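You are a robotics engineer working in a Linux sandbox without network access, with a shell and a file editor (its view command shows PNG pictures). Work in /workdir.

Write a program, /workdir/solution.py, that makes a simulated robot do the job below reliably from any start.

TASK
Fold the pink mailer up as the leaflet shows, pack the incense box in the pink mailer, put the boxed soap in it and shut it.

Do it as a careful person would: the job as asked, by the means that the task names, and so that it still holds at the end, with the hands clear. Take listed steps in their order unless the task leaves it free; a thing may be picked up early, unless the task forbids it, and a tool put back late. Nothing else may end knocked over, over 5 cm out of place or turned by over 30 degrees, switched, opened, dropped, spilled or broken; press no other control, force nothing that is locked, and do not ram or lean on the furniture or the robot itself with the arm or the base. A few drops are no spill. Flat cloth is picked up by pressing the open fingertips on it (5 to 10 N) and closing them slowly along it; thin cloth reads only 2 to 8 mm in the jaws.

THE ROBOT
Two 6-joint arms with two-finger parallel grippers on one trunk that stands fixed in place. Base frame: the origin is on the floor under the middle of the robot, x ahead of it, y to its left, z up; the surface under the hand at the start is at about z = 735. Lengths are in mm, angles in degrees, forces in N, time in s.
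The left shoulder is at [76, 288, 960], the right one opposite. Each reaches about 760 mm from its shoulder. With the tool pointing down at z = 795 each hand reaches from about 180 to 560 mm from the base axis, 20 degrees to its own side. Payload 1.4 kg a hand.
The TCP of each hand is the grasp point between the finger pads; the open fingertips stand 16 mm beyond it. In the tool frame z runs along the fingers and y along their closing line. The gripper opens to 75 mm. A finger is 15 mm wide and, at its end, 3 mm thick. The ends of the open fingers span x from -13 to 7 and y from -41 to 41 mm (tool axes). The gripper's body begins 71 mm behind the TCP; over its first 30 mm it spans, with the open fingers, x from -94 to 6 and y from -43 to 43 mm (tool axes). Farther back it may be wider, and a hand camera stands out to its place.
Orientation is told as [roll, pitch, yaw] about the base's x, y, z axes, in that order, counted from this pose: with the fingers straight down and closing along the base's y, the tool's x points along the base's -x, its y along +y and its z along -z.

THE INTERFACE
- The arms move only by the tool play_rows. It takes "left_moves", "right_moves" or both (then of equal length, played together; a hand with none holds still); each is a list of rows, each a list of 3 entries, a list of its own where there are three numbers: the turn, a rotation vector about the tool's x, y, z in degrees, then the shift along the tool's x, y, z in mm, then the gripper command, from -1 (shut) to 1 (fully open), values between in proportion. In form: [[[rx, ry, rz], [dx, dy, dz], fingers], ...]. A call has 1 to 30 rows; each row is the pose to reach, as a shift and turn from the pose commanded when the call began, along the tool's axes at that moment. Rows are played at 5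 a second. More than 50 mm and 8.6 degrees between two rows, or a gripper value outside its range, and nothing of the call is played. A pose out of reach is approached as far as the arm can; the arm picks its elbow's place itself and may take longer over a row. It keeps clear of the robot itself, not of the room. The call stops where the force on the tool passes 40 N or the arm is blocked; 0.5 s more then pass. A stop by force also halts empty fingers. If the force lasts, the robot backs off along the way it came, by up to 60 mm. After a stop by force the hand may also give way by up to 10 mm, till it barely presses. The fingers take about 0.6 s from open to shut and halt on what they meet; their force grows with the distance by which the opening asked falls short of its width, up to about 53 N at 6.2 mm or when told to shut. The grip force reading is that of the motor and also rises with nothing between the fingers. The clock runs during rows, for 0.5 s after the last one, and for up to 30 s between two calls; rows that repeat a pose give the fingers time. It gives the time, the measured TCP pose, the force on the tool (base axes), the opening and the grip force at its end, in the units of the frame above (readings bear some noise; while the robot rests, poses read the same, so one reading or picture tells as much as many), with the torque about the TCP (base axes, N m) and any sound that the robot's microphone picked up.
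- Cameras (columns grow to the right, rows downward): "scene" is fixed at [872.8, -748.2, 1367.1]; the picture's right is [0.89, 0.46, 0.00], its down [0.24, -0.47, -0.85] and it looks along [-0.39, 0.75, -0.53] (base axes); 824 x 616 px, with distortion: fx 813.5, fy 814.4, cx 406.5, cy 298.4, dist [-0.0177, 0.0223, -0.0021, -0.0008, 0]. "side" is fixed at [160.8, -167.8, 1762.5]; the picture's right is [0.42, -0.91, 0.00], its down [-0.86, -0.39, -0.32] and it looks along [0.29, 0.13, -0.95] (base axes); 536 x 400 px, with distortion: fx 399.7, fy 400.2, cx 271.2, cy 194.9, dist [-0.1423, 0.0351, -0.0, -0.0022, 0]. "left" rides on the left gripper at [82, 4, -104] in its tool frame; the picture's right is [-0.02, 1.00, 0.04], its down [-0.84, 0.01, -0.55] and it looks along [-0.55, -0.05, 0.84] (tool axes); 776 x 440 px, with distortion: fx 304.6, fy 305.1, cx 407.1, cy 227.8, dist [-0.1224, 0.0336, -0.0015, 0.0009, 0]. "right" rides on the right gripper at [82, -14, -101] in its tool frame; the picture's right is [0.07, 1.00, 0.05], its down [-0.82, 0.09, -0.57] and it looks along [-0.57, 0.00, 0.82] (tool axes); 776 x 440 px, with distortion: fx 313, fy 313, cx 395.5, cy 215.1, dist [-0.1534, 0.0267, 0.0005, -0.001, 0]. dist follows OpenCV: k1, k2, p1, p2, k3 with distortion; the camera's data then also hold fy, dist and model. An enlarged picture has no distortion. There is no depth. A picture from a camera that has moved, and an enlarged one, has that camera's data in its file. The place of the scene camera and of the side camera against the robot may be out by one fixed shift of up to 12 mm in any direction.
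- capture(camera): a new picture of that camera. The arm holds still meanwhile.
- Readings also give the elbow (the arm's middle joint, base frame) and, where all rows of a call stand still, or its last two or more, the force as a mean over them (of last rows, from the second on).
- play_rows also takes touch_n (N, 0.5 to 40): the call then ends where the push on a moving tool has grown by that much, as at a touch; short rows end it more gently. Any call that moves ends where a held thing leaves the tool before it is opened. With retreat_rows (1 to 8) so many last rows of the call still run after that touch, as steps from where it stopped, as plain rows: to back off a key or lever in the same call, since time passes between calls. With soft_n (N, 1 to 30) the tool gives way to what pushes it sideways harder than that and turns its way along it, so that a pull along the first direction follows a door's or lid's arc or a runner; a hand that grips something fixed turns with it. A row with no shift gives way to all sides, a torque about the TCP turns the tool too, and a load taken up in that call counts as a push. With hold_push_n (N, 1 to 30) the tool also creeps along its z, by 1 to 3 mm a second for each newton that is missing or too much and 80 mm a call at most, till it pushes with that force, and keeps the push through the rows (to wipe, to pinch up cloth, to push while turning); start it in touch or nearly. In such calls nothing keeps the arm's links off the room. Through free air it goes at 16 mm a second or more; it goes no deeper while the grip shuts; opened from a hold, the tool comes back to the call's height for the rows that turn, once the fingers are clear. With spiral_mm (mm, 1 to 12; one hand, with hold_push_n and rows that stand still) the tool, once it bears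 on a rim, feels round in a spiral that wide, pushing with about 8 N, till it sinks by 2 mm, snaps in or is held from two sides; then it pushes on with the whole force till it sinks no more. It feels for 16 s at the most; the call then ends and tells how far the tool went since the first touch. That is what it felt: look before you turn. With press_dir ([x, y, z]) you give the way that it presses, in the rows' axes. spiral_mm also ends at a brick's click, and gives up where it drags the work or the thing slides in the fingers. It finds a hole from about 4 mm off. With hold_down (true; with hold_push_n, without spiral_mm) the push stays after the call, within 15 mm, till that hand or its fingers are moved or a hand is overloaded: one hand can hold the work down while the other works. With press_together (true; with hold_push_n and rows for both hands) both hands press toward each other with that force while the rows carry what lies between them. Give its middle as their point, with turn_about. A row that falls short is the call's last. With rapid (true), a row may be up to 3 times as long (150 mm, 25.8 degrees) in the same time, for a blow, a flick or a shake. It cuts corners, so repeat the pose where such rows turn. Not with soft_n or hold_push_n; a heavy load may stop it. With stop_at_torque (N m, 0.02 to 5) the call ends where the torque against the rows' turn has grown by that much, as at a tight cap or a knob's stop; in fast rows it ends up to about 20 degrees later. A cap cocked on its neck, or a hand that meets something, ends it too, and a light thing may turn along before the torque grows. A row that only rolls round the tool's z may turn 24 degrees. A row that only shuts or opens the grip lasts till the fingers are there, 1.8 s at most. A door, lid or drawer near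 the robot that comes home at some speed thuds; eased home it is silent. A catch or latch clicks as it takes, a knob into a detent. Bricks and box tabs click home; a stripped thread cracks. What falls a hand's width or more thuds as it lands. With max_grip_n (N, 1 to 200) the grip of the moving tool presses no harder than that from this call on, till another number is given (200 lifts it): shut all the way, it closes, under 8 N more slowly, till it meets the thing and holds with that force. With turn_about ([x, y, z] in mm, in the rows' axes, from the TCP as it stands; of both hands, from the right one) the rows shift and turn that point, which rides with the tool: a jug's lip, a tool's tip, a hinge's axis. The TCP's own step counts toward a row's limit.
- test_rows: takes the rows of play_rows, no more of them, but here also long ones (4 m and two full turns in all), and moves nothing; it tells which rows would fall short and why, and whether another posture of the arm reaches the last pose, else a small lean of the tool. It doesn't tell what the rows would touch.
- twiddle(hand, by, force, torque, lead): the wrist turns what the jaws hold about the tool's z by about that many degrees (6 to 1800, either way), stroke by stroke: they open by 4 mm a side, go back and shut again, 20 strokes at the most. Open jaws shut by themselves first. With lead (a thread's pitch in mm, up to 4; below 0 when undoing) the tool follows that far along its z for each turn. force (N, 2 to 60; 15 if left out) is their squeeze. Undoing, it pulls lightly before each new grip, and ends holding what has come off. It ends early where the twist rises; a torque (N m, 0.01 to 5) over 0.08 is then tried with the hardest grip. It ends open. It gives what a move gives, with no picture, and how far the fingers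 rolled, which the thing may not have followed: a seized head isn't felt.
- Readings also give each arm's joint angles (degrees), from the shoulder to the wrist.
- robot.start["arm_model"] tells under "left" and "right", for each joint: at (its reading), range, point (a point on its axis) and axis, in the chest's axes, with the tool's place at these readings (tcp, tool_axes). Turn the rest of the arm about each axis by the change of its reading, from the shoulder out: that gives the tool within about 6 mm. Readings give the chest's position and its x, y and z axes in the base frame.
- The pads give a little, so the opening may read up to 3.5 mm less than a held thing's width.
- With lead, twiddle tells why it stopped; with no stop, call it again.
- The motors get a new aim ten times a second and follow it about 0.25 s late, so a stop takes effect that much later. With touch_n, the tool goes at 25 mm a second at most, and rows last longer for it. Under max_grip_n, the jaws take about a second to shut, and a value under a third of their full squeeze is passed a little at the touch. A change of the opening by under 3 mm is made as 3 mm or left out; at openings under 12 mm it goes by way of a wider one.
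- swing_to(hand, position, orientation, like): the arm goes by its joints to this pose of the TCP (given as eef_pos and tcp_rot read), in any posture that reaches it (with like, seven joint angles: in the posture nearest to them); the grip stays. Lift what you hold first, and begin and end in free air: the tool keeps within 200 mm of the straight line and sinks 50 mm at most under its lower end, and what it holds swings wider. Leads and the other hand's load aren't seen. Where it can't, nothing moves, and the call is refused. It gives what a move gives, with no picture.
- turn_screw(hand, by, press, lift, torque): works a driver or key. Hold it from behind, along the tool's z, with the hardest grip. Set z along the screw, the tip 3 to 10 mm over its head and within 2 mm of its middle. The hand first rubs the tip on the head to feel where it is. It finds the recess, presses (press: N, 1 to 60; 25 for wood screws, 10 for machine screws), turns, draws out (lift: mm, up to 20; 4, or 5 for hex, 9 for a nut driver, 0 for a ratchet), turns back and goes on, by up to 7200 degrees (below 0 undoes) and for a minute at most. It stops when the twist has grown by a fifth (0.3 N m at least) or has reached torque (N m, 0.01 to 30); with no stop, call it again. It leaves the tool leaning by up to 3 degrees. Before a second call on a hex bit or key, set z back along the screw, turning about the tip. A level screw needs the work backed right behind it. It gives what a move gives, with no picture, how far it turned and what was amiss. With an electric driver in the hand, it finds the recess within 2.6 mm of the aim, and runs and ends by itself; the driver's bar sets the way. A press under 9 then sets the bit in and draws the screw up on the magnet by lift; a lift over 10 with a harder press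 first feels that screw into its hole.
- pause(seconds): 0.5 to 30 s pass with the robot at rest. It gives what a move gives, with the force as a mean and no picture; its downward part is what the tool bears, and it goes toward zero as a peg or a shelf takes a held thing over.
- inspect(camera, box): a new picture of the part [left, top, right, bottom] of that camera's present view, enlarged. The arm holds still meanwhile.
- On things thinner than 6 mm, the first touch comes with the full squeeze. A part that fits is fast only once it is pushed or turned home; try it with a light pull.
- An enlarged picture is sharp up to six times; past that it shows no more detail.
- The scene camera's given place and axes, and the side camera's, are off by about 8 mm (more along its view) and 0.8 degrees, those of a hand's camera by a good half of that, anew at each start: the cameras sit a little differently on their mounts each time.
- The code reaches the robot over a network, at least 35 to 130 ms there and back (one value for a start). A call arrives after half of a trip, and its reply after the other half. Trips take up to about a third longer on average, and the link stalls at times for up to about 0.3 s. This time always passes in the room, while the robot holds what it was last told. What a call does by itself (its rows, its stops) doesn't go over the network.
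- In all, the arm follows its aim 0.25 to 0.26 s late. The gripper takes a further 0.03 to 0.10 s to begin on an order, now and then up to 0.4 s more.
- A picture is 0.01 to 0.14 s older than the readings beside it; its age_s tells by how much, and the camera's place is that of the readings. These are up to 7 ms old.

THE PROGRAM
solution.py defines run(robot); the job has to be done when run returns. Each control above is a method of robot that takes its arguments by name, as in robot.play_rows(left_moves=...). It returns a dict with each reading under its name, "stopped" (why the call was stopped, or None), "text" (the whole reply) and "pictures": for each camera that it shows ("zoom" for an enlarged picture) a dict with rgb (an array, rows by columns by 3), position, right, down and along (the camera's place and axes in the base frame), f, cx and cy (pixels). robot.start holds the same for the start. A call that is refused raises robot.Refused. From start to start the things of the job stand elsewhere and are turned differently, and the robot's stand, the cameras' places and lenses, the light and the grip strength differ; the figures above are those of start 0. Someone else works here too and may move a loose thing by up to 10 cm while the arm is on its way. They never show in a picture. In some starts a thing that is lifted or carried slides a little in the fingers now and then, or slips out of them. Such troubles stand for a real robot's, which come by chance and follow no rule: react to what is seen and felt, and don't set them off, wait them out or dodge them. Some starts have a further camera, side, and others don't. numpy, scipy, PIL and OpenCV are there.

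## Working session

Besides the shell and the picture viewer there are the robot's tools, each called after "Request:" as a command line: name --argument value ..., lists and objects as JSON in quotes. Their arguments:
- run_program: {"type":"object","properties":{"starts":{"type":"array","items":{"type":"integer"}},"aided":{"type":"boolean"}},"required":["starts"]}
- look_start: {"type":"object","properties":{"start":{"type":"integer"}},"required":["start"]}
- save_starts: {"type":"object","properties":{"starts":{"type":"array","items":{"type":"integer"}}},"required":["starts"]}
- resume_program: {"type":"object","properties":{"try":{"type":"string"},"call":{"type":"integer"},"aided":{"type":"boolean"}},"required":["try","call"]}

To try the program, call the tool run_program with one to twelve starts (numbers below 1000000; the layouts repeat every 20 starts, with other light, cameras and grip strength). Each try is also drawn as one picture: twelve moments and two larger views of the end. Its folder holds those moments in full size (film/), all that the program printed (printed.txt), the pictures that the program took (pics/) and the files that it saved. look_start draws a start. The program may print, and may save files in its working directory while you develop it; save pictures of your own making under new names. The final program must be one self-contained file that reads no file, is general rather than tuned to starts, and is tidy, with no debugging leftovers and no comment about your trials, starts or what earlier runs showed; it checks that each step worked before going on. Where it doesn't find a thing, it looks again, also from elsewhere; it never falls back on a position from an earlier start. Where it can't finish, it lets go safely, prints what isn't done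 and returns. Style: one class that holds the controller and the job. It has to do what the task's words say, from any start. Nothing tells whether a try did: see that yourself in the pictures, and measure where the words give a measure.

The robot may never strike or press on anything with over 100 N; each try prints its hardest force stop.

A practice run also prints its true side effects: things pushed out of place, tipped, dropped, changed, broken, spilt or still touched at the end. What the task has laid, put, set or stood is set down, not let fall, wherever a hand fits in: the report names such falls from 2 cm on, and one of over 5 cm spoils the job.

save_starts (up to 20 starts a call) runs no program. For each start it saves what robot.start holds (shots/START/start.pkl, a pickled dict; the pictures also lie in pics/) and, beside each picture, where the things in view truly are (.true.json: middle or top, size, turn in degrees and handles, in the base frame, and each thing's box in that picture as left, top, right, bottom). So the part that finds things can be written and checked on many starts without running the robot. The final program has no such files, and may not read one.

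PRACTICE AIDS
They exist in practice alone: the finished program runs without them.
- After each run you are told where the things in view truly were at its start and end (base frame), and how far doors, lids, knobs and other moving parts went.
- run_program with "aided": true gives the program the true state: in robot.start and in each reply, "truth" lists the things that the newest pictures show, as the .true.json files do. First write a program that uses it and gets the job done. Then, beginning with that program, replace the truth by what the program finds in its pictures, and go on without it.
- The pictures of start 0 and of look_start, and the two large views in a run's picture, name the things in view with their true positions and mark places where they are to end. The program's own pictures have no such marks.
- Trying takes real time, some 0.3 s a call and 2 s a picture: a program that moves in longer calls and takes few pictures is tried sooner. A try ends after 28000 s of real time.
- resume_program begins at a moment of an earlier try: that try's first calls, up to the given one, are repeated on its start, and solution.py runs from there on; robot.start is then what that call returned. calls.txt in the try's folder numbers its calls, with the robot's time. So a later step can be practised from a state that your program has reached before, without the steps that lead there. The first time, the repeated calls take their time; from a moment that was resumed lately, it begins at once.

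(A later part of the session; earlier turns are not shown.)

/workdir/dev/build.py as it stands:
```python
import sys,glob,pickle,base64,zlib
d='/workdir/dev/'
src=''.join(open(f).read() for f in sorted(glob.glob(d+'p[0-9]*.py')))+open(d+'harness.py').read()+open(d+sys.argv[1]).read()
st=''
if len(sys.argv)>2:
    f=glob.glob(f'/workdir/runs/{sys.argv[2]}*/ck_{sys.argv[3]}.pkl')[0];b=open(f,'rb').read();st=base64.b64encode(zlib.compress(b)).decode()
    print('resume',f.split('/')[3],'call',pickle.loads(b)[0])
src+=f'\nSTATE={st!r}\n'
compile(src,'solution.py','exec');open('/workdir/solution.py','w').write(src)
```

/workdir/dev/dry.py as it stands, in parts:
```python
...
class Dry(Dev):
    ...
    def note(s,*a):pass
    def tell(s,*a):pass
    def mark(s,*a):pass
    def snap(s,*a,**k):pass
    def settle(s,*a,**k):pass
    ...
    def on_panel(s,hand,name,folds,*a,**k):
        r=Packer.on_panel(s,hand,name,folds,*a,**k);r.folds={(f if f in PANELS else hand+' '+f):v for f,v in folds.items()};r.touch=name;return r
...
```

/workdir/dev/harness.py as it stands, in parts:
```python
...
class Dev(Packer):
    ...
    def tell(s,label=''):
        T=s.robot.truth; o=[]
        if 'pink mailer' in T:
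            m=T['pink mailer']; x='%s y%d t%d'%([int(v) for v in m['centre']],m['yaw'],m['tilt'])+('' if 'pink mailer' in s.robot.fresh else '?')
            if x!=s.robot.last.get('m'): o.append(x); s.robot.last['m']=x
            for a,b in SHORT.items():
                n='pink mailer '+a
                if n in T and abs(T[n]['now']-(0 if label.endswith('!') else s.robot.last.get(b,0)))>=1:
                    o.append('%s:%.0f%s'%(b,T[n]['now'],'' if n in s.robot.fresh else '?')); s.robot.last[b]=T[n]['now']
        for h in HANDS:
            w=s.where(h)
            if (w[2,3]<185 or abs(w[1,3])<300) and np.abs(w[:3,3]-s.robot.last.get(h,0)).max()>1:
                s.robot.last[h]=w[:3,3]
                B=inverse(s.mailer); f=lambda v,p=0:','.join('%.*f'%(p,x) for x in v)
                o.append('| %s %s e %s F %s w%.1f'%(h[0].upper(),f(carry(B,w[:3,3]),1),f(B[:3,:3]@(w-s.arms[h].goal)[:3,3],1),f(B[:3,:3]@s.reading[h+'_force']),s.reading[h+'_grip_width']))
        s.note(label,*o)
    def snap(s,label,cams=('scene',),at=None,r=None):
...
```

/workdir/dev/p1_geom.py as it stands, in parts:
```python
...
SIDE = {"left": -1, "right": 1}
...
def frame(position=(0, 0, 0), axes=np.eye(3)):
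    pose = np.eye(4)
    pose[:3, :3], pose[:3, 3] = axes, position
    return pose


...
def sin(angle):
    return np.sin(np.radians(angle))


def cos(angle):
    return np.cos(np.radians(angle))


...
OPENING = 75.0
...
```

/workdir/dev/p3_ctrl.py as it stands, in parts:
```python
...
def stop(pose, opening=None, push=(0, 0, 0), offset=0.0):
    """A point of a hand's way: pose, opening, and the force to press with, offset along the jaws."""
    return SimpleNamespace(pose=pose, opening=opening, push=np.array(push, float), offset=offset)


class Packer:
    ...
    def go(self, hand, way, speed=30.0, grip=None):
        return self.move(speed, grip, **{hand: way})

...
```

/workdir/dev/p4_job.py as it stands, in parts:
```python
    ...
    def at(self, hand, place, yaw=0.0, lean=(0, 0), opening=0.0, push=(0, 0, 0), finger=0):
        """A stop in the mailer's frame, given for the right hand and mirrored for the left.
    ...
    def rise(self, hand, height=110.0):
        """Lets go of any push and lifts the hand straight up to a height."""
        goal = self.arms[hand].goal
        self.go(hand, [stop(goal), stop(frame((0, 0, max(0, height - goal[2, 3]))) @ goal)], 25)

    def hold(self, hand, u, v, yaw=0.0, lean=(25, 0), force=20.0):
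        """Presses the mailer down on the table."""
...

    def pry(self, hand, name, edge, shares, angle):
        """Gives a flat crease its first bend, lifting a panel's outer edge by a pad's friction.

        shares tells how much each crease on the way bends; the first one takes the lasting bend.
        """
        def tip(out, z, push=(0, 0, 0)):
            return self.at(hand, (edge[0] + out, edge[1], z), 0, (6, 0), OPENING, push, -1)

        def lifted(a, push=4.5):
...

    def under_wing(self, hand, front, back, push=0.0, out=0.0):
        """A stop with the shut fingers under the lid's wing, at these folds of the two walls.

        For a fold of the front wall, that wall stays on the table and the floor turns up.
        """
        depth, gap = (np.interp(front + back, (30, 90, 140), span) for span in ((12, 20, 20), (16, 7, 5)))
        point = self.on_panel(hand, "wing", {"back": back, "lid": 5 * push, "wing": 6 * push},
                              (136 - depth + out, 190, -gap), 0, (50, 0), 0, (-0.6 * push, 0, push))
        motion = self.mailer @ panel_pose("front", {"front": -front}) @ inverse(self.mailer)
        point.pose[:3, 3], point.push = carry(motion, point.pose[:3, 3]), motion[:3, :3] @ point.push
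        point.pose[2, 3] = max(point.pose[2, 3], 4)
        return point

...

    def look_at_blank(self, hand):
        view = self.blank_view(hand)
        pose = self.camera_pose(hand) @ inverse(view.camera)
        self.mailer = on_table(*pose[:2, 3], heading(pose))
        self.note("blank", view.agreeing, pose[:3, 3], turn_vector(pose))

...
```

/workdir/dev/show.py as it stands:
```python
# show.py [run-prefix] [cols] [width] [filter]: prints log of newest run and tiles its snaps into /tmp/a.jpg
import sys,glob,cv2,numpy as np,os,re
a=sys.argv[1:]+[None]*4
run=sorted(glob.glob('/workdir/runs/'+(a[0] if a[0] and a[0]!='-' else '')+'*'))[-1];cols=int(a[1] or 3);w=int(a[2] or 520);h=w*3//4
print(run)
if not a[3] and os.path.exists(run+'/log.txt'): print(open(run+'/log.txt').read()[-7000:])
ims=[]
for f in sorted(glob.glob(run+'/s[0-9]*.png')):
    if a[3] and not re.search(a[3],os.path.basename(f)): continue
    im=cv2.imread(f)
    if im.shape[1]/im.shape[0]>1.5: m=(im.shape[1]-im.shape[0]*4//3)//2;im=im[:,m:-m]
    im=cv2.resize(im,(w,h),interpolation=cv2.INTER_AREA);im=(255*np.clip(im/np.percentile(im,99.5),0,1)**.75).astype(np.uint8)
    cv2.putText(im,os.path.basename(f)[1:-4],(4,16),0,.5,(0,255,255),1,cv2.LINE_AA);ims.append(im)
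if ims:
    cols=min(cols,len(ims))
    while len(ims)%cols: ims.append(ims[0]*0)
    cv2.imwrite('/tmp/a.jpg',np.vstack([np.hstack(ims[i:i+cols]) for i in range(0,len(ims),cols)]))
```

```bash
cd /workdir; python3 dev/show.py - 1 700
```

```text
/workdir/runs/026_start14
[[-148.  -88.    2.  -88.    2. -118.]
 [ 173.  118.  175.   88.  178.  118.]]
edge [384, -1, 745] y-95 t0 | R 32.6,-94.0,3.1 e 2.6,-7.4,-0.5 F 1,-1,1 w67.0
   tips [-127.4   -0.3] [-60.7   6.5] 67.0 0.3
down | R 31.6,-96.6,-2.1 e 1.6,-10.3,-0.5 F 3,-2,20 w67.0
   tips [-130.1   -3.1] [-63.1  -1.1] 67.0 0.0
squeeze [382, -1, 745] y-95 t0
   tips [-126.7   -2.9] [-66.6  -0.9] 60.1 6.7
a0 F:4 | R 31.9,-95.7,0.1 e 1.9,-8.4,-0.9 F 2,-2,17 w60.1
   tips [-125.8    1.1] [-65.7  -0.9] 60.1 5.8
a8 F:11 | R 31.8,-94.4,4.4 e 1.8,-7.4,-1.1 F 1,-2,18 w60.1
   tips [-124.1    9.3] [-64.8  -0.4] 60.1 6.6
a16 F:18 | R 31.4,-92.5,8.5 e 1.4,-6.5,-1.4 F 0,-3,14 w60.1
   tips [-121.3   17.2] [-63.8  -0.2] 60.1 6.0
a24 F:26 | R 31.5,-90.2,12.5 e 1.5,-5.6,-1.7 F 1,-4,17 w59.4
   tips [-117.2   24.9] [-63.2   0.1] 59.4 8.6
a34 F:36 | R 31.3,-85.9,16.9 e 1.3,-4.0,-2.2 F 3,-4,15 w59.4
   tips [-110.3   33.7] [-61.4   0. ] 59.4 8.8
a43 F:43 | R 31.3,-82.2,19.9 e 1.3,-3.6,-3.2 F -3,1,16 w59.2
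   tips [-104.6   39.2] [-59.8   0.6] 59.2 7.6
open [383, -1, 745] y-95 t0 F:19 | R 30.7,-88.4,26.2 e 0.7,-5.0,-0.4 F 1,1,10 w74.3
   tips [-116.    51.1] [-60.8   1.3] 74.3 0.0
back F:17 | R 31.7,-101.9,4.1 e 1.7,-8.4,1.1 F 2,-1,12 w74.8
   tips [-139.1    7.2] [-64.6   0.9] 74.8 0.1
w62 [381, -1, 745] y-95 t0 F:16 | R 32.0,-97.0,2.0 e 2.0,-8.5,-0.7 F 0,-1,18 w61.9
   tips [-127.8    4.4] [-66.1  -0.5] 61.9 0.0
w50 [381, 0, 745] y-95 t0 F:17 | R 32.1,-95.4,2.7 e 2.1,-12.9,0.3 F -0,-1,19 w59.0
   tips [-124.8    5.5] [-66.   -0.2] 59.0 13.1
a25 F:38 | R 31.7,-89.8,13.3 e 1.7,-7.0,-0.2 F 0,-2,16 w58.8
   tips [-116.1   26.3] [-63.4   0.3] 58.8 11.2
a43 F:54 | R 31.5,-83.1,19.1 e 1.5,-5.5,-2.0 F 0,-4,14 w58.4
   tips [-105.    38.4] [-61.1  -0.2] 58.4 9.1
open F:24 | R 31.2,-89.0,25.8 e 1.2,-5.6,-0.7 F 1,-1,11 w74.1
   tips [-116.5   50.7] [-61.6   0.9] 74.1 0.0
back | R 32.6,-101.6,3.7 e 2.6,-8.1,0.8 F 0,-2,12 w74.5
   tips [-138.7    6.8] [-64.4   0.6] 74.5 0.0
w62 [380, 0, 745] y-95 t0 | R 31.7,-97.1,2.3 e 1.7,-8.7,-0.4 F 0,-0,17 w61.7
   tips [-127.9    4.8] [-66.4  -0.3] 61.7 0.1
w50 [379, 0, 745] y-95 t0 | R 31.8,-95.9,2.5 e 1.8,-13.5,0.1 F -0,-3,21 w57.1
   tips [-124.3    5.3] [-67.5  -0.3] 57.1 11.6
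a25 F:46 | R 31.7,-90.0,12.7 e 1.7,-8.1,-0.3 F 1,-4,18 w56.7
   tips [-115.4   25.5] [-64.7   0. ] 56.7 9.4
a43 F:61 | R 31.3,-83.3,18.3 e 1.3,-6.4,-2.2 F 3,-6,19 w56.5
   tips [-104.6   36.9] [-62.   -0.3] 56.5 7.5
open F:31 | R 30.1,-90.8,25.9 e 0.1,-7.4,-0.7 F 2,-4,9 w74.3
   tips [-118.3   50.8] [-63.3   0.9] 74.3 0.1
back F:28 | R 31.0,-103.5,4.7 e 1.0,-10.1,1.7 F -1,1,12 w74.8
   tips [-140.8    8. ] [-66.3   1.4] 74.8 0.1
w62 [378, 1, 745] y-95 t0 | R 31.4,-98.9,2.5 e 1.4,-10.4,-0.2 F -0,-1,19 w61.7
   tips [-129.6    5.2] [-68.2  -0.3] 61.7 0.0
w50 [377, 1, 745] y-95 t0 | R 31.4,-96.6,2.1 e 1.4,-14.1,-0.3 F -0,-3,20 w56.9
   tips [-124.9    4.9] [-68.3  -0.6] 56.9 8.3
a25 F:51 | R 31.0,-91.0,12.9 e 1.0,-9.2,-0.2 F -0,-2,18 w54.6
   tips [-115.4   25.2] [-66.7   0.5] 54.6 13.7
a43 F:67 | R 30.1,-84.3,18.3 e 0.1,-7.5,-2.1 F -1,-4,17 w54.0
   tips [-104.6   36.1] [-64.    0.4] 54.0 9.5
end
== mark set call 130 t 170.7
real time 95 calls 130
```

```bash
cd /workdir
python3 - <<'E'
s=open('dev/p4_job.py').read()
a=s.index('    def under_wing(');b=s.index('    def look_at_blank')
new='''    def fork(self, hand, edge, out, gap, angle):
        """Gives a flat panel its first bend: one finger presses behind its crease, the other lifts its edge.

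        The outer finger lands gap beyond the edge, in the direction out. True if the edge came along.
        """
        yaw, inner = (0, 1) if out[0] else (90, out[1])
        heel = np.array(edge) + np.multiply(out, gap - OPENING)

        def tip(z, lean, force=0.0, width=OPENING, squeeze=0.0):
            point = self.at(hand, (*heel, z), yaw, np.multiply(out, -lean), width, (0, 0, -force), inner)
            point.opening -= squeeze
            return point

        width = OPENING - gap - 2
        self.rise(hand)
        self.go(hand, [tip(110, -4.5), tip(13, -4.5)])
        self.settle(hand)
        self.tell("over")
        self.go(hand, [tip(4, -4.5), tip(1, -4.5, 20)], 4)
        self.go(hand, [tip(1, -4.5, 20, width, 10)] * 5, 4, 9)
        self.tell("squeezed")
        self.go(hand, tip(1, 0, 20, width, 10), 2)
        for a in (20, angle):
            self.go(hand, tip(1, a, 20, width - 2, 8), 4)
            self.tell("a%d" % a)
        held = self.width(hand) > width - 9.5
        self.robot.pause(seconds=3 if held else 0.5)
        self.go(hand, [tip(1, angle, 10)] * 3 + [tip(6, angle)], 5)
        self.rise(hand, 150)
        self.tell("let go")
        return held

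    def under_wing(self, hand, angle, push=0.0, out=0.0):
        """A stop with the shut fingers under the lid's wing, at this fold of the back wall."""
        depth, gap = (np.interp(angle, (30, 90, 140), span) for span in ((14, 24, 24), (16, 7, 5)))
        return self.on_panel(hand, "wing", {"back": angle, "lid": 5 * push, "wing": 5 * push},
                             (136 - depth + out, 190, -gap), 0, (50, 0), 0, (-0.4 * push * (angle < 80), 0, push))

    def raise_front(self):
        def tip(angle, push=0.0, out=0.0):
            depth, gap = (np.interp(angle, (15, 70), span) for span in ((6, 16), (13, 2)))
            lean = (angle / 10, -np.interp(angle, (15, 40, 90, 140), (20, 28, 25, 0)))
            return self.on_panel("right", "front", {"front": angle}, (65, depth - 121.7 - out, -gap), 90, lean, 0,
                                 (0, push * cos(min(angle + 20, 90)), push))

        self.go("right", self.at("right", (120, -110, 130), 90, (10, -10)))
        self.hold("left", 42, 10)
        self.go("right", [self.at("right", (65, -135, 110), 90, (0, -10)), tip(18, out=14)])
        self.settle("right", within=2)
        self.go("right", tip(20), 6)
        for a, f in ((30, 2), (45, 3), (60, 3), (80, 3), (100, 2.5), (120, 2), (142, 2.5)):
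            self.go("right", tip(a, f), 6)
            self.tell("a%d" % a)
        self.robot.pause(seconds=4)
        self.go("right", [tip(a) for a in (120, 100, 80, 65)], 12)
        self.folds["front"] = 80
        self.rise("right")

    def raise_back(self):
        self.hold("left", 135, -10, 0, (35, 0), 24)
        self.go("right", [self.at("right", (190, 0, 130), 45, (30, 0)), self.at("right", (190, 140, 110), 0, (50, 0)),
                          self.under_wing("right", 22, out=40)])
        self.go("right", self.under_wing("right", 22), 10)
        for a in (45, 60, 75, 90, 105, 120, 132, 142):
            self.go("right", self.under_wing("right", a, min(1.2, a / 60)), 10)
            self.tell("a%d" % a)
        self.robot.pause(seconds=4)
        self.go("right", [self.under_wing("right", a) for a in (125, 110, 95, 80, 65)], 15)
        self.go("right", self.under_wing("right", 62, out=50))
        self.folds["back"] = 78

'''
open('dev/p4_job.py','w').write(s[:a]+new+s[b:])
E
cat > dev/e.py <<'E'
def experiment(s):
    s.note(s.fork('right',(102,119.6),(0,1),3,55)); s.folds['back']=33
    s.mark('b1')
    s.note(s.fork('right',(-30,-121.7),(0,-1),4,43)); s.folds['front']=25
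    s.mark('f1')
    s.raise_front(); s.snap('front'); s.mark('front')
    s.raise_back(); s.snap('back'); s.mark('back')
E
python3 dev/build.py e.py 025 over; python3 dev/dry.py
```

```text
resume 025_start14 call 96
fork:696<experiment:845 :: ik right -9 [ 44.  74.  40.  85.  57. -43.] @0/1
fork:700<experiment:845 :: ik right -9 [ 44.  72.  42.  85.  57. -43.] @3/4
rise:629<fork:701 :: ik right -19 [ 43.  51.  52.  85.  56. -38.] @1/2
raise_front:718<experiment:847 :: ik right -12 [ 44.  48.  56.  85.  60. -40.] @0/1
raise_front:720<experiment:847 :: shelf 10  @1/2
raise_front:722<experiment:847 :: shelf 16  @0/1
raise_back:735<experiment:848 :: R~right wing 9 f+ @0/1
raise_back:737<experiment:848 :: R~right wing 8 f+ @0/1
raise_back:737<experiment:848 :: R~right wing 5 f+ @0/1
raise_back:737<experiment:848 :: R~right wing 4 f+ @0/1
raise_back:737<experiment:848 :: R~right wing 6 f+ @0/1
raise_back:737<experiment:848 :: R~right wing 8 f+ @0/1 | L~left back ear 9 f- @0/1
raise_back:737<experiment:848 :: L~left back ear 6 f- @0/1
raise_back:737<experiment:848 :: L~left back ear 3 f- @0/1
raise_back:737<experiment:848 :: L~left back ear 2 f- @0/1
raise_back:740<experiment:848 :: L~left back ear 2 f- @0/5 | R~right wing 3 f+ @3/5
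dry: rows 309 calls 48
```

```bash
cd /workdir; python3 - <<'E'
s=open('dev/p4_job.py').read()
s=s.replace('''        self.rise(hand, 150)
''','''        self.go(hand, [tip(40, angle - 20), tip(110, 0)])
''')
a=s.index('    def raise_front(');b=s.index('    def raise_back')
s=s[:a]+'''    def raise_front(self):
        def tip(angle, push=0.0, out=0.0):
            lean = np.interp(angle, (50, 90), (12, 0))
            slant = max(0, 90 - lean - angle)
            return self.on_panel("right", "front", {"front": angle}, (60, 18 * cos(slant) - 121.7 - out, -18 * sin(slant)),
                                 90, (8, -lean), 60, (0, 0.8 * push * sin(slant), push), 1)

        self.go("right", self.at("right", (120, -90, 130), 90, (10, 0), 60))
        self.hold("left", 42, 10)
        self.go("right", [self.at("right", (60, -135, 110), 90, (8, 0), 60, finger=1), tip(20, out=10)])
        self.settle("right", within=2)
        self.go("right", tip(22), 6)
        for a, f in ((30, 2), (45, 3), (60, 3), (80, 3), (100, 3), (120, 3), (142, 3.5)):
            self.go("right", tip(a, f), 6)
            self.tell("a%d" % a)
        self.robot.pause(seconds=4)
        self.go("right", [tip(a) for a in (120, 100, 80, 65)], 12)
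        self.folds["front"] = 80
        self.rise("right")

'''+s[b:]
s=s.replace('self.hold("left", 135, -10, 0, (35, 0), 24)','self.hold("left", 150, -15, 0, (35, 0), 24)')
open('dev/p4_job.py','w').write(s)
E
sed -i "s/(-30,-121.7),(0,-1),4,43/(30,-121.7),(0,-1),4,42/" dev/e.py
python3 dev/build.py e.py 025 over; python3 dev/dry.py 22 6
```

```text
resume 025_start14 call 96
fork:700<experiment:845 :: ik right -3 [ 40.  67.  56.  85.  60. -50.] @3/4
raise_front:724<experiment:847 :: arms 18 body/f- @0/1
raise_front:727<experiment:847 :: arms 21 body/f- @0/4
raise_back:737<experiment:848 :: R~right wing 5 f+ @0/1
raise_back:737<experiment:848 :: R~right wing 4 f+ @0/1
raise_back:737<experiment:848 :: R~right wing 6 f+ @0/1
raise_back:740<experiment:848 :: R~right wing 3 f+ @3/5
dry: rows 305 calls 48
```

Request:
resume_program --try "025_start14" --call 96 --aided true

```text
start 14: the program ran to its end; ended at 230 s after 63 calls; force stops 0; side effects: mailer left side is still touched; picture: runs/027_start14/film.png
truly, at the start (base frame, mm): pink mailer middle [419.0, -46.0, 745.0], turned -113.0 degrees; incense box middle [421.0, 310.0, 753.0], turned -90.0 degrees; pink mailer inside top [422.0, -47.0, 747.0], turned -113.0 degrees; boxed soap middle [439.0, -341.0, 754.0], turned -99.0 degrees; pink mailer left front ear middle [383.0, 96.0, 745.0], turned to -0.0 degrees (shut 90.0, open 0.0); pink mailer front wall middle [336.0, -10.0, 745.0], turned to 0.0 degrees (shut 90.0, open 0.0); pink mailer left outer wall middle [468.0, 69.0, 745.0], turned to -0.0 degrees (shut 90.0, open 0.0); pink mailer left wall top middle [482.0, 101.0, 745.0], turned to 0.0 degrees (shut 90.0, open 0.0); pink mailer left inner wall middle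 [496.0, 133.0, 745.0], turned to 0.0 degrees (shut 90.0, open 0.0); pink mailer right front ear middle [291.0, -117.0, 745.0], turned to -0.0 degrees (shut 90.0, open 0.0); pink mailer left back ear middle [547.0, 26.0, 745.0], turned to 0.0 degrees (shut 90.0, open 0.0); pink mailer back wall middle [502.0, -82.0, 745.0], turned to -0.0 degrees (shut 90.0, open 0.0); pink mailer right outer wall middle [369.0, -160.0, 745.0], turned to -0.0 degrees (shut 90.0, open 0.0); pressing board middle [466.0, 69.0, 638.0], turned -89.0 degrees; pink mailer right wall top middle [355.0, -192.0, 745.0], turned to 0.0 degrees (shut 90.0, open 0.0); pink mailer right back ear middle [454.0, -188.0, 745.0], turned to 0.0 degrees (shut 90.0, open 0.0)
truly, at the end (base frame, mm): pink mailer middle [385.0, -1.0, 745.0], turned -95.0 degrees; incense box middle [421.0, 310.0, 753.0], turned -90.0 degrees; pink mailer inside top [389.0, -2.0, 747.0], turned -95.0 degrees; boxed soap middle [439.0, -341.0, 754.0], turned -99.0 degrees; pink mailer left wall top middle [398.0, 158.0, 745.0], turned to 0.5 degrees (shut 90.0, open 0.0); pink mailer left outer wall middle [395.0, 123.0, 745.0], turned to -0.0 degrees (shut 90.0, open 0.0); pink mailer left inner wall middle [401.0, 192.0, 745.0], turned to -0.0 degrees (shut 90.0, open 0.0); pink mailer left front ear middle [306.0, 122.0, 749.0], turned to 0.0 degrees (shut 90.0, open 0.0); pink mailer left back ear middle [483.0, 107.0, 745.0], turned to -0.0 degrees (shut 90.0, open 0.0); pink mailer right back ear middle [464.0, -125.0, 746.0], turned to 0.6 degrees (shut 90.0, open 0.0); pink mailer right lid wing middle [556.0, -121.0, 745.0], turned to -0.0 degrees (shut 90.0, open 0.0); pink mailer front wall middle [295.0,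 6.0, 749.0], turned to 7.6 degrees (shut 90.0, open 0.0); pink mailer right inner wall middle [369.0, -195.0, 745.0], turned to -0.0 degrees (shut 90.0, open 0.0); pink mailer right wall top middle [372.0, -161.0, 745.0], turned to 0.0 degrees (shut 90.0, open 0.0); pink mailer right outer wall middle [374.0, -126.0, 745.0], turned to 0.0 degrees (shut 90.0, open 0.0); pink mailer back wall middle [475.0, -9.0, 745.0], turned to 0.3 degrees (shut 90.0, open 0.0)
truly, parts that move: pink mailer left front ear turns from 90 (shut) to 0 (open) degrees: -0 at the start, -0 to -0 on the way, 0 at the end; pink mailer front wall turns from 90 (shut) to 0 (open) degrees: 0 at the start, 0 to 7.6 on the way, 7.6 at the end; pink mailer left outer wall turns from 90 (shut) to 0 (open) degrees: -0 at the start, -0.1 to -0 on the way, -0 at the end; pink mailer left wall top turns from 90 (shut) to 0 (open) degrees: 0 at the start, 0 to 0.5 on the way, 0.5 at the end; pink mailer left inner wall turns from 90 (shut) to 0 (open) degrees: 0 at the start, 0 to 0 on the way, -0 at the end; pink mailer right front ear turns from 90 (shut) to 0 (open) degrees: -0 at the start, -0 to -0 on the way, 0 at the end; pink mailer left back ear turns from 90 (shut) to 0 (open) degrees: 0 at the start, 0 to 0 on the way, -0 at the end; pink mailer back wall turns from 90 (shut) to 0 (open) degrees: -0 at the start, -0 to 3.4 on the way, 0.3 at the end
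```

```bash
cd /workdir; python3 dev/show.py - 2 600
```

```text
/workdir/runs/027_start14
over [384, -1, 745] y-95 t0 | R 102.1,85.5,8.6 e 0.1,0.5,-1.4 F 1,-1,1 w75.0
squeezed [384, -2, 745] y-95 t0 | R 101.6,86.3,-3.1 e -0.4,3.8,-1.3 F 1,-1,19 w64.7
a20 [385, -2, 745] y-95 t0 | R 101.3,79.2,9.5 e -0.7,-0.4,-3.1 F -2,1,17 w59.2
a55 | R 102.6,64.1,21.0 e 0.6,-3.0,-7.8 F 1,2,17 w58.6
let go [384, -2, 745] y-95 t0 | R 103.9,84.6,109.6 e 1.9,-0.5,-0.4 F 3,-3,-1 w74.8
False
== mark b1 call 110 t 144.0
over | R 29.7,-87.9,10.1 e -0.3,0.2,-0.0 F -2,1,-0 w74.8
squeezed | R 30.8,-92.0,-2.0 e 0.8,-6.9,-0.3 F 0,-1,21 w67.8
a20 [384, -1, 745] y-95 t0 F:5 | R 30.2,-85.1,10.6 e 0.2,-2.9,-1.9 F -0,-1,18 w58.8
a42 | R 30.3,-76.7,18.4 e 0.3,-1.1,-5.0 F -2,3,18 w58.4
let go | R 30.6,-89.8,110.5 e 0.6,-1.6,0.5 F -1,0,1 w75.0
False
== mark f1 call 122 t 164.6
a30 [385, -1, 745] y-95 t0 F:8 | L -43.1,6.8,-1.0 e -1.1,-3.2,-1.0 F -2,-1,24 w0.0 | R 61.3,-84.7,18.9 e 0.9,-3.8,-1.2 F 1,-1,0 w58.8
a45 | R 51.7,-51.5,42.2 e -8.7,19.8,8.8 F -0,0,-1 w58.8
a60 | R 54.0,-38.3,50.0 e -6.3,20.9,8.0 F 1,-2,-0 w58.8
a80 | R 54.7,-19.1,53.0 e -5.4,21.3,6.4 F 3,-2,0 w58.8
a100 | R 55.3,-0.5,50.0 e -4.7,22.2,4.2 F 2,-2,-0 w58.8
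a120 | R 57.5,10.9,42.5 e -2.5,18.8,1.5 F 0,-2,0 w58.8
a142 | R 56.8,21.5,28.3 e -3.2,16.2,-1.9 F -1,-0,1 w58.8
front | R 59.6,-53.1,111.7 e -0.7,1.7,1.7 F -0,1,-0 w58.8
== mark front call 142 t 195.0
a45 | L -153.4,-18.3,-0.8 e -3.4,-3.3,-0.8 F -0,-0,24 w0.0 | R 119.5,156.4,90.1 e -0.9,-1.6,1.4 F 0,-3,0 w0.0
a60 | R 115.9,124.4,115.4 e -2.1,-3.8,1.9 F 1,4,-1 w0.0
a75 | R 112.2,87.3,130.6 e -3.3,-5.9,2.3 F 0,2,-0 w0.0
a90 | R 112.6,51.4,131.5 e -0.1,-5.8,-1.2 F 1,2,0 w0.0
a105 | R 112.7,18.4,125.7 e 0.1,-4.3,-1.9 F -0,1,-0 w0.0
a120 | R 112.5,-15.3,111.7 e -0.1,-6.2,-1.8 F 0,2,-0 w0.0
a132 | R 114.0,-35.7,93.2 e 1.5,-4.4,-3.3 F -0,2,-1 w0.0
a142 | R 114.7,-49.7,76.1 e 2.2,-3.2,-3.1 F 0,-0,1 w0.0
back | R 168.1,132.8,112.8 e 1.4,1.1,1.6 F 0,-2,0 w0.0
== mark back call 159 t 229.8
real time 151 calls 159
```

```bash
cd /workdir; python3 - <<'E'
s=open('dev/p4_job.py').read()
s=s.replace('''            point = self.at(hand, (*heel, z), yaw, np.multiply(out, -lean), width, (0, 0, -force), inner)
''','''            push = (*np.multiply(out, -6.0 * (squeeze > 0)), -force)
            point = self.at(hand, (*heel, z), yaw, np.multiply(out, -lean), width, push, inner)
''')
s=s.replace('''tip(1, -4.5, 20)], 4)
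        self.go(hand, [tip(1, -4.5, 20, width, 10)] * 5, 4, 9)
        self.tell("squeezed")
        self.go(hand, tip(1, 0, 20, width, 10), 2)
        for a in (20, angle):
            self.go(hand, tip(1, a, 20, width - 2, 8), 4)
''','''tip(1, -4.5, 27)], 4)
        self.snap("down", (hand, "scene"), (*edge, 0), 45)
        self.go(hand, [tip(1, -4.5, 27, width, 10)] * 5, 4, 18)
        self.snap("squeezed", (hand, "scene"), (*edge, 0), 45)
        for a in (0, 5, 12, 20, angle):
            self.go(hand, tip(1, a, 27, width - 2, 8), 3)
''')
open('dev/p4_job.py','w').write(s)
s=open('dev/harness.py').read()
s=s.replace("F %s w%.1f'%","F %s w%.1f g%.0f'%").replace("s.reading[h+'_grip_width']))\n        s.note(label","s.reading[h+'_grip_width'],s.reading[h+'_gripper_force']))\n        s.note(label")
s=s.replace("np.abs(w[:3,3]-s.robot.last.get(h,0)).max()>1:\n                s.robot.last[h]=w[:3,3]","np.abs(np.r_[w[:3,3],s.width(h)]-s.robot.last.get(h,0)).max()>1:\n                s.robot.last[h]=np.r_[w[:3,3],s.width(h)]")
open('dev/harness.py','w').write(s)
E
cat > dev/e.py <<'E'
def experiment(s):
    a=s.fork('right',(102,119.6),(0,1),3,55); s.folds['back']=33
    s.mark('b1')
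    b=s.fork('right',(30,-121.7),(0,-1),4,42); s.folds['front']=25
    s.mark('f1'); s.note(a,b)
    if b: s.raise_front(); s.snap('front'); s.mark('front')
    if a: s.raise_back(); s.snap('back'); s.mark('back')
E
python3 dev/build.py e.py 025 over; python3 dev/dry.py 18 3
```

```text
resume 025_start14 call 96
fork:701<experiment:846 :: ik right -3 [ 40.  67.  56.  85.  60. -50.] @3/4
dry: rows 149 calls 22
```

Request:
resume_program --try "025_start14" --call 96 --aided true

```text
start 14: the program ran to its end; ended at 175 s after 40 calls; force stops 0; side effects: none; picture: runs/028_start14/film.png
truly, at the start (base frame, mm): pink mailer middle [419.0, -46.0, 745.0], turned -113.0 degrees; incense box middle [421.0, 310.0, 753.0], turned -90.0 degrees; pink mailer inside top [422.0, -47.0, 747.0], turned -113.0 degrees; boxed soap middle [439.0, -341.0, 754.0], turned -99.0 degrees; pink mailer left front ear middle [383.0, 96.0, 745.0], turned to -0.0 degrees (shut 90.0, open 0.0); pink mailer front wall middle [336.0, -10.0, 745.0], turned to 0.0 degrees (shut 90.0, open 0.0); pink mailer left outer wall middle [468.0, 69.0, 745.0], turned to -0.0 degrees (shut 90.0, open 0.0); pink mailer left wall top middle [482.0, 101.0, 745.0], turned to 0.0 degrees (shut 90.0, open 0.0); pink mailer left inner wall middle [496.0, 133.0, 745.0], turned to 0.0 degrees (shut 90.0, open 0.0); pink mailer right front ear middle [291.0, -117.0, 745.0], turned to -0.0 degrees (shut 90.0, open 0.0); pink mailer left back ear middle [547.0, 26.0, 745.0], turned to 0.0 degrees (shut 90.0, open 0.0); pink mailer back wall middle [502.0, -82.0, 745.0], turned to -0.0 degrees (shut 90.0, open 0.0); pink mailer right outer wall middle [369.0, -160.0, 745.0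], turned to -0.0 degrees (shut 90.0, open 0.0); pressing board middle [466.0, 69.0, 638.0], turned -89.0 degrees; pink mailer right wall top middle [355.0, -192.0, 745.0], turned to 0.0 degrees (shut 90.0, open 0.0); pink mailer right back ear middle [454.0, -188.0, 745.0], turned to 0.0 degrees (shut 90.0, open 0.0)
truly, at the end (base frame, mm): pink mailer middle [387.0, -2.0, 758.0], turned -94.0 degrees; incense box middle [421.0, 310.0, 753.0], turned -90.0 degrees; pink mailer inside top [392.0, -2.0, 758.0], turned -94.0 degrees; boxed soap middle [439.0, -341.0, 754.0], turned -99.0 degrees; pink mailer front wall middle [302.0, 5.0, 783.0], turned to 13.8 degrees (shut 90.0, open 0.0); pink mailer right front ear middle [294.0, -111.0, 783.0], turned to 0.5 degrees (shut 90.0, open 0.0); pink mailer left front ear middle [312.0, 120.0, 783.0], turned to 0.0 degrees (shut 90.0, open 0.0); pink mailer right outer wall middle [378.0, -126.0, 758.0], turned to 0.5 degrees (shut 90.0, open 0.0); pink mailer right wall top middle [375.0, -161.0, 758.0], turned to 0.1 degrees (shut 90.0, open 0.0); pink mailer left outer wall middle [397.0, 123.0, 758.0], turned to 0.1 degrees (shut 90.0, open 0.0); pink mailer right inner wall middle [373.0, -195.0, 758.0], turned to 0.0 degrees (shut 90.0, open 0.0); pink mailer back wall middle [477.0, -9.0, 746.0], turned to 13.0 degrees (shut 90.0, open 0.0); pink mailer right back ear middle [466.0, -124.0, 746.0], turned to 0.4 degrees (shut 90.0, open 0.0); pink mailer left wall top middle [400.0, 158.0, 758.0], turned to -0.0 degrees (shut 90.0, open 0.0); pink mailer left back ear middle [484.0, 107.0, 746.0], turned to 0.0 degrees (shut 90.0, open 0.0); pink mailer left inner wall middle [402.0, 192.0, 758.0], turned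 to -0.0 degrees (shut 90.0, open 0.0)
truly, parts that move: pink mailer left front ear turns from 90 (shut) to 0 (open) degrees: -0 at the start, -0 to -0 on the way, 0 at the end; pink mailer front wall turns from 90 (shut) to 0 (open) degrees: 0 at the start, 0 to 25.8 on the way, 13.8 at the end; pink mailer left outer wall turns from 90 (shut) to 0 (open) degrees: -0 at the start, -0 to 0.1 on the way, 0.1 at the end; pink mailer left wall top turns from 90 (shut) to 0 (open) degrees: 0 at the start, 0 to 0 on the way, -0 at the end; pink mailer left inner wall turns from 90 (shut) to 0 (open) degrees: 0 at the start, 0 to 0 on the way, -0 at the end; pink mailer right front ear turns from 90 (shut) to 0 (open) degrees: -0 at the start, -0 to 0.5 on the way, 0.5 at the end; pink mailer left back ear turns from 90 (shut) to 0 (open) degrees: 0 at the start, 0 to 0 on the way, 0 at the end; pink mailer back wall turns from 90 (shut) to 0 (open) degrees: -0 at the start, -0 to 24.1 on the way, 13 at the end
```

```bash
cd /workdir; python3 dev/show.py - 4 480
```

```text
/workdir/runs/028_start14
over [384, -1, 745] y-95 t0 | R 102.8,83.6,9.9 e 0.8,-1.4,-0.2 F 1,-1,0 w75.0 g0
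down | R 102.4,86.2,-4.5 e 0.4,1.2,-2.5 F 1,-6,25 w74.3 g0
squeezed [385, -2, 745] y-95 t0 | R 100.3,82.4,-5.0 e -1.7,-0.1,-3.3 F 1,1,22 w68.5 g12
a0 B:4 | R 100.7,80.6,-3.5 e -1.3,-1.0,-4.5 F -1,8,26 w68.5 g11
a5 B:9 | R 101.5,78.9,-0.8 e -0.5,-2.6,-4.7 F -0,6,23 w68.0 g17
a12 B:16 Rbe:6 | R 102.3,77.0,2.9 e 0.3,-3.9,-5.2 F -2,9,23 w67.6 g14
a20 [384, -2, 745] y-95 t0 B:24 | R 102.0,75.4,6.4 e 0.0,-4.2,-6.3 F -1,7,20 w63.0 g9
a55 [382, -2, 745] y-94 t0 B:12 lid:-2 Rbe:0 | R 101.2,61.9,14.4 e -0.8,-5.2,-14.5 F -0,7,22 w58.2 g0
let go | R 102.2,87.7,111.4 e 0.2,2.6,1.4 F 3,-3,0 w75.0 g0
== mark b1 call 116 t 148.8
over | R 30.4,-89.3,10.2 e 0.4,-1.2,0.1 F 0,-1,0 w75.0 g0
down | R 32.1,-94.9,-3.7 e 2.1,-6.8,-1.8 F -0,5,26 w74.3 g0
squeezed [381, -2, 745] y-94 t0 | R 31.3,-90.6,-2.8 e 1.3,-5.5,-1.1 F 0,-6,27 w70.6 g14
a0 F:3 | R 31.7,-89.8,-1.0 e 1.7,-5.6,-2.0 F 0,-7,24 w70.6 g14
a5 F:8 | R 31.5,-88.6,1.9 e 1.5,-4.6,-2.0 F -0,-9,26 w70.3 g12
a12 F:16 | R 31.8,-86.3,5.9 e 1.8,-2.8,-2.0 F 1,-8,28 w69.7 g16
a20 F:26 | R 31.6,-83.5,10.4 e 1.6,-1.4,-2.0 F 1,-7,24 w69.1 g12
a42 [386, -2, 745] y-94 t0 F:14 | R 30.5,-75.5,16.2 e 0.5,0.1,-7.2 F -2,-5,22 w57.8 g0
let go [387, -2, 758] y-94 t12 | R 31.4,-90.2,109.8 e 1.4,-2.0,-0.2 F -2,2,-1 w75.0 g0
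== mark f1 call 136 t 175.0
False False
real time 76 calls 136
```

View /tmp/a.jpg

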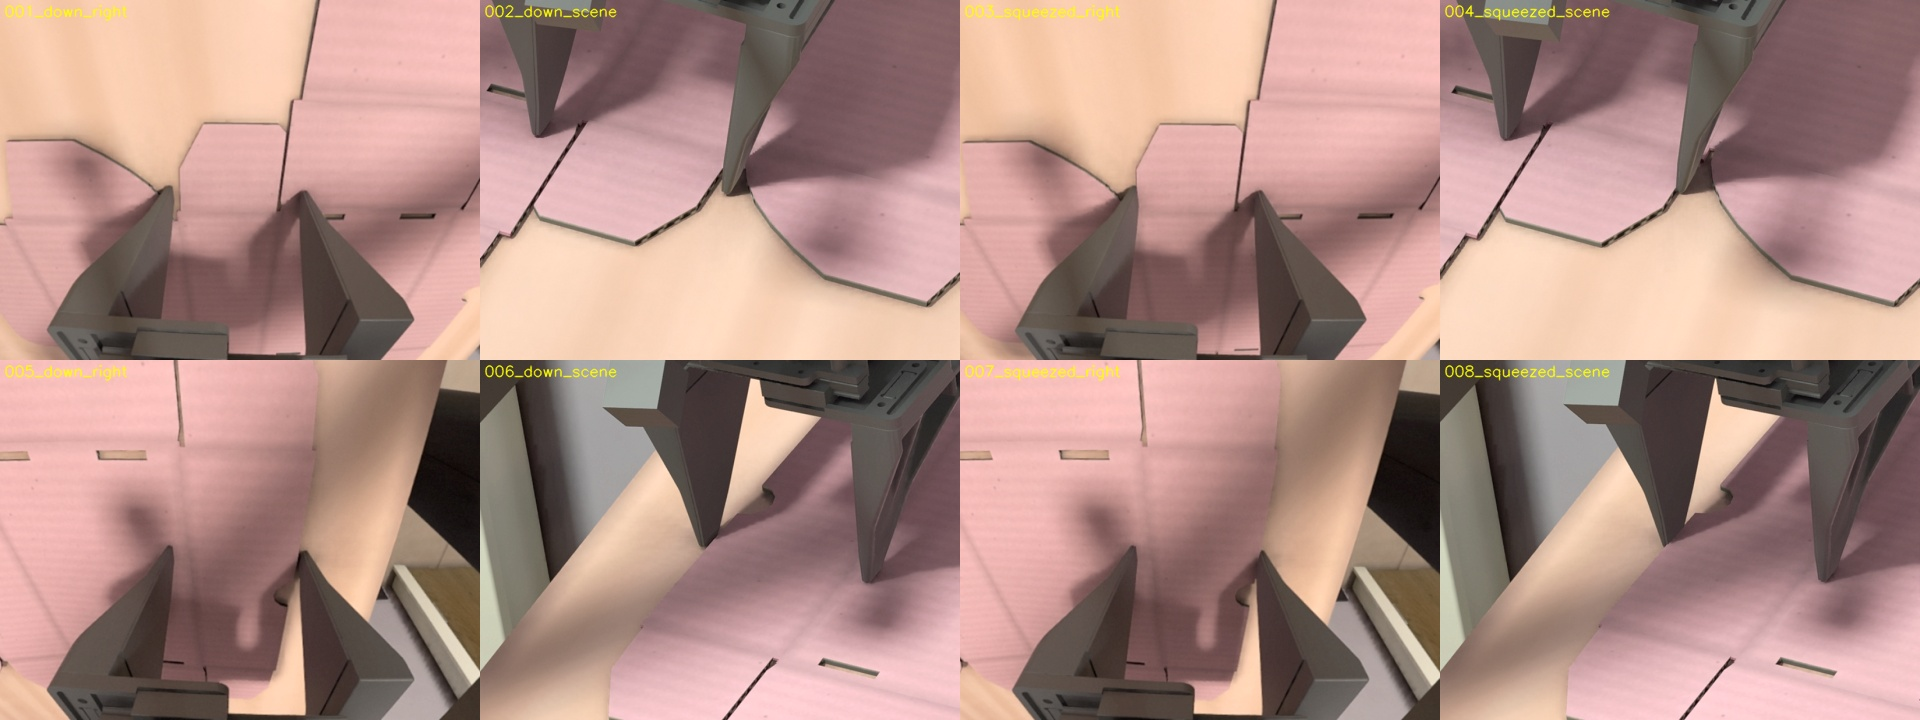

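```bash
cd /workdir
python3 - <<'E'
s=open('dev/p4_job.py').read()
a=s.index('    def pry(');b=s.index('    def look_at_blank')
new='''    def fork(self, hand, edge, out, opening=OPENING):
        """Gives a flat panel its first bend: one finger presses behind its crease, the other lifts its edge.

        out is the direction from the crease to the edge. True if the edge came along.
        """
        yaw, inner = (0, 1) if out[0] else (90, out[1])
        heel = np.array(edge) + np.multiply(out, 3.5 - opening)

        def tip(z, lean, force=0.0, shut=0):
            push = (*np.multiply(out, -5.0 * shut), -force)
            point = self.at(hand, (*heel, z), yaw, np.multiply(out, -lean), opening - 6 * shut, push, inner)
            point.opening -= 10 * shut
            return point

        self.rise(hand)
        self.go(hand, [tip(110, -4.5), tip(13, -4.5)])
        self.settle(hand)
        self.go(hand, [tip(4, -4.5), tip(1, -4.5, 25)], 4)
        self.go(hand, [tip(1, -4.5, 25, 1)] * 5, 4, 17)
        self.tell("squeezed")
        self.go(hand, [tip(1, 0, 25, 1), tip(1, 21, 25, 1)], 3)
        self.tell("forked")
        held = self.width(hand) > opening - 15
        self.robot.pause(seconds=2)
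        self.go(hand, [tip(1, 21, 10)] * 2 + [tip(6, 21)], 5)
        self.go(hand, [tip(40, 21), tip(110, 0)])
        self.tell("let go")
        return held

    def raise_front(self):
        def tip(angle, push=0.0, out=0.0):
            lean, depth = np.interp(angle, (45, 90), (20, 0)), np.interp(angle, (30, 90), (10, 18))
            slant = max(0, 90 - lean - angle)
            return self.on_panel("right", "front", {"front": angle}, (62, depth * cos(slant) - 121.7 - out, -depth * sin(slant)),
                                 90, (8 * (angle > 20), -lean), 60, (0, 1.2 * push * sin(slant), push * (angle > 12)), 1)

        self.go("right", [self.at("right", (62, -130, 110), 90, (0, 0), 60, finger=1), tip(12, out=12)])
        self.settle("right", within=1.5)
        self.go("right", [tip(9, out=8), tip(9, 3)], 5)
        for a, f in ((20, 3), (30, 3), (45, 3), (60, 3), (80, 3), (100, 3), (120, 3), (142, 3.5)):
            self.go("right", tip(a, f), 6)
            self.tell("a%d" % a)
        self.robot.pause(seconds=4)
        self.go("right", [tip(a) for a in (120, 100, 80, 65)], 12)
        self.folds["front"] = 80
        self.rise("right")

    def raise_back(self, begin, end):
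        def tip(angle, push=0.0, out=0.0):
            depth, gap = (np.interp(angle, (10, 35, 90, 140), span) for span in ((8, 14, 24, 24), (16, 16, 7, 5)))
            return self.on_panel("right", "wing", {"back": angle, "lid": 5 * push, "wing": 5 * push},
                                 (136 - depth + out, 190, -gap), 0, (55, 0), 0, (-0.8 * push * (angle < 80), 0, push))

        self.go("right", [self.at("right", (190, 130, 110), 0, (45, 0)), tip(begin + 3, out=30)])
        self.settle("right", within=2)
        self.go("right", [tip(begin, out=20), tip(begin)], 8)
        for a in np.linspace(begin, end, 7)[1:]:
            self.go("right", tip(a, min(1.2, (a - begin) / 20)), 10)
            self.tell("a%d" % a)
        self.robot.pause(seconds=4)
        self.go("right", [tip(a) for a in np.linspace(end, 0.45 * end, 6)[1:]], 15)
        self.folds["back"] = 0.56 * end
        self.go("right", tip(0.45 * end, out=50))

    def fold_ear(self, hand, wall):
        def tip(angle, push=0.0, gap=3.0):
            folds = {wall: np.interp(angle, (0, 30, 90, 140), (80, 90, 88, 76)), wall + " ear": angle}
            return self.on_panel(hand, wall + " ear", folds, (132, 86 if wall == "back" else -86, -gap), -90, (38, 0), 0, (0, 0, push))

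        def beside(point, out, up):
            return stop(frame(self.mailer[:3, :3] @ (SIDE[hand] * out, 0, up)) @ point.pose, 0)

        self.go(hand, [beside(tip(0, gap=22), 45, 70), beside(tip(0, gap=22), 25, 5), tip(0, gap=18)])
        self.settle(hand, within=2)
        for a in (0, 30, 60, 90, 115, 145):
            self.go(hand, tip(a, 1.4), 7)
            self.tell("a%d" % a)
        self.robot.pause(seconds=4)
        self.go(hand, [tip(a) for a in (115, 90, 65)], 12)
        self.folds[f"{hand} {wall} ear"] = 82
        self.go(hand, beside(tip(65), 65, 70))
        self.tell("ear")

    def roll_side(self, hand):
        def tip(outer, top, inner, lean, push=0.0, out=0.0):
            slant = max(0, 99 - lean - outer - top - inner)
            return self.on_panel(hand, "inner", dict(outer=outer, top=top, inner=inner),
                                 (224.5 - 14 * cos(slant) + out, -12, -14 * sin(slant)), 0, (lean, -15), 0,
                                 (-1.2 * push * sin(slant), 0, push), 1)

        def straddle(down, outside):
            u, z = 86.5 - 47.5 * cos(down) - 1.5 * sin(down), 64.4 - 47.5 * sin(down) + 1.5 * cos(down)
            return self.at(hand, (u, -12, z), 0, (0, -15), outside - u, (-1.5 * sin(down), 0, -2.5 * cos(down)), 1)

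        self.go(hand, [self.at(hand, (245, -12, 110), 0, (30, -15)), tip(0, 0, 16, 50, out=25)])
        self.settle(hand, within=1.5)
        self.go(hand, [tip(0, 0, 12, 50, out=18), tip(0, 0, 12, 50)], 5)
        for way in [(12, 4, 16, 50, 1), (35, 8, 20, 50, 1.2), (60, 8, 20, 45, 1.2), (90, 10, 22, 40, 1.5), (91, 35, 25, 30, 2.5), (91, 55, 25, 10, 2.5)]:
            self.go(hand, tip(*way), 8)
            self.tell(str(way[:3]))
        self.snap("over", at=(70, 0, 50), r=90)
        self.mark("over" + hand)
        for down, outside in [(-8, 104), (15, 102), (35, 97), (55, 96), (72, 96), (90, 95)]:
            self.go(hand, straddle(down, outside), 6, 25)
            self.tell("d%d" % down)
        self.snap("rolled", at=(70, 0, 50), r=90)

'''
open('dev/p4_job.py','w').write(s[:a]+new+s[b:])
E
cat > dev/e.py <<'E'
def experiment(s):
    s.note(s.fork('right',(30,-121.7),(0,-1))); s.folds['front']=12
    s.go("right", s.at("right", (120, -90, 130), 90, (10, 0), 60))
    s.hold("left", 48, 10)
    s.raise_front(); s.tell('front'); s.mark('front')
    s.note(s.fork('right',(102,119.6),(0,1))); s.folds['back']=12; s.mark('b1')
    s.raise_back(8,65); s.tell('b2'); s.mark('b2')
    s.hold("left", 150, -15, 0, (35, 0), 24)
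    s.raise_back(28,142); s.snap('back'); s.mark('back')
    s.fold_ear('right','back'); s.fold_ear('right','front'); s.snap('ears'); s.mark('ears')
E
python3 dev/build.py e.py 025 over; python3 dev/dry.py 22 6
```

```text
resume 025_start14 call 96
raise_back:699<experiment:853 :: L~left wing 3 f+ @0/1
raise_back:699<experiment:853 :: L~left wing 1 f+ @0/1 | L~lid 1 f+ @0/1
raise_back:699<experiment:853 :: L~lid 0 wrist @0/1 | R~right wing 5 f+ @0/1 | L~left back ear 1 f+ @0/1
raise_back:702<experiment:853 :: L~left back ear 1 f+ @0/5 | R~right wing 5 f+ @0/5 | L~lid 1 f+ @0/5 | L~left wing 1 f+ @1/5
raise_back:699<experiment:855 :: R~right wing 5 f+ @0/1
raise_back:699<experiment:855 :: R~right wing 4 f+ @0/1
raise_back:702<experiment:855 :: R~right wing 3 f+ @4/5
fold_ear:717<experiment:856 :: R~right wing 5 body @0/1
fold_ear:717<experiment:856 :: R~right wing 1 body @0/1
fold_ear:720<experiment:856 :: R~right wing 4 body @0/3
fold_ear:717<experiment:856 :: ik right -5 [ 19.  30. 135.  -2.  53. 116.] @0/1
dry: rows 424 calls 71
```

```bash
cd /workdir; python3 - <<'E'
s=open('dev/p4_job.py').read()
s=s.replace('''            return self.on_panel(hand, wall + " ear", folds, (132, 86 if wall == "back" else -86, -gap), -90, (38, 0), 0, (0, 0, push))
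''','''            v, yaw, lean = (86, -90, np.interp(angle, (30, 100), (0, -17))) if wall == "back" else (-86, -80, 0)
            return self.on_panel(hand, wall + " ear", folds, (132, v, -gap), yaw, (38, lean), 0, (0, 0, push))
''')
open('dev/p4_job.py','w').write(s)
E
sed -i "s/    s.note(s.fork('right',(102/    s.go('right',s.at('right',(120,0,130),90)); s.hold('left',45,-28)\n&/" dev/e.py
python3 dev/build.py e.py 025 over; python3 dev/dry.py 22 6
```

```text
resume 025_start14 call 96
raise_back:699<experiment:855 :: R~right wing 5 f+ @0/1 | L~left wing 4 wrist @0/1
raise_back:702<experiment:855 :: R~right wing 5 f+ @0/5
raise_back:699<experiment:857 :: R~right wing 5 f+ @0/1
raise_back:699<experiment:857 :: R~right wing 4 f+ @0/1
raise_back:702<experiment:857 :: R~right wing 3 f+ @4/5
fold_ear:718<experiment:858 :: ik right -4 [ 15.  32. 139. -22.  59. 116.] @0/1
fold_ear:718<experiment:858 :: ik right -5 [ 17.  34. 132. -18.  60. 116.] @0/1
fold_ear:721<experiment:858 :: ik right -4 [ 16.  33. 135. -20.  60. 116.] @0/3
dry: rows 453 calls 75
```

```bash
cd /workdir; sed -i "s/s.hold('left',45,-28)/s.hold('left',45,-28,0,(25,-10))/; s/raise_back(8,65)/raise_back(8,62)/" dev/e.py; python3 dev/build.py e.py 025 over
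```

```text
resume 025_start14 call 96
```

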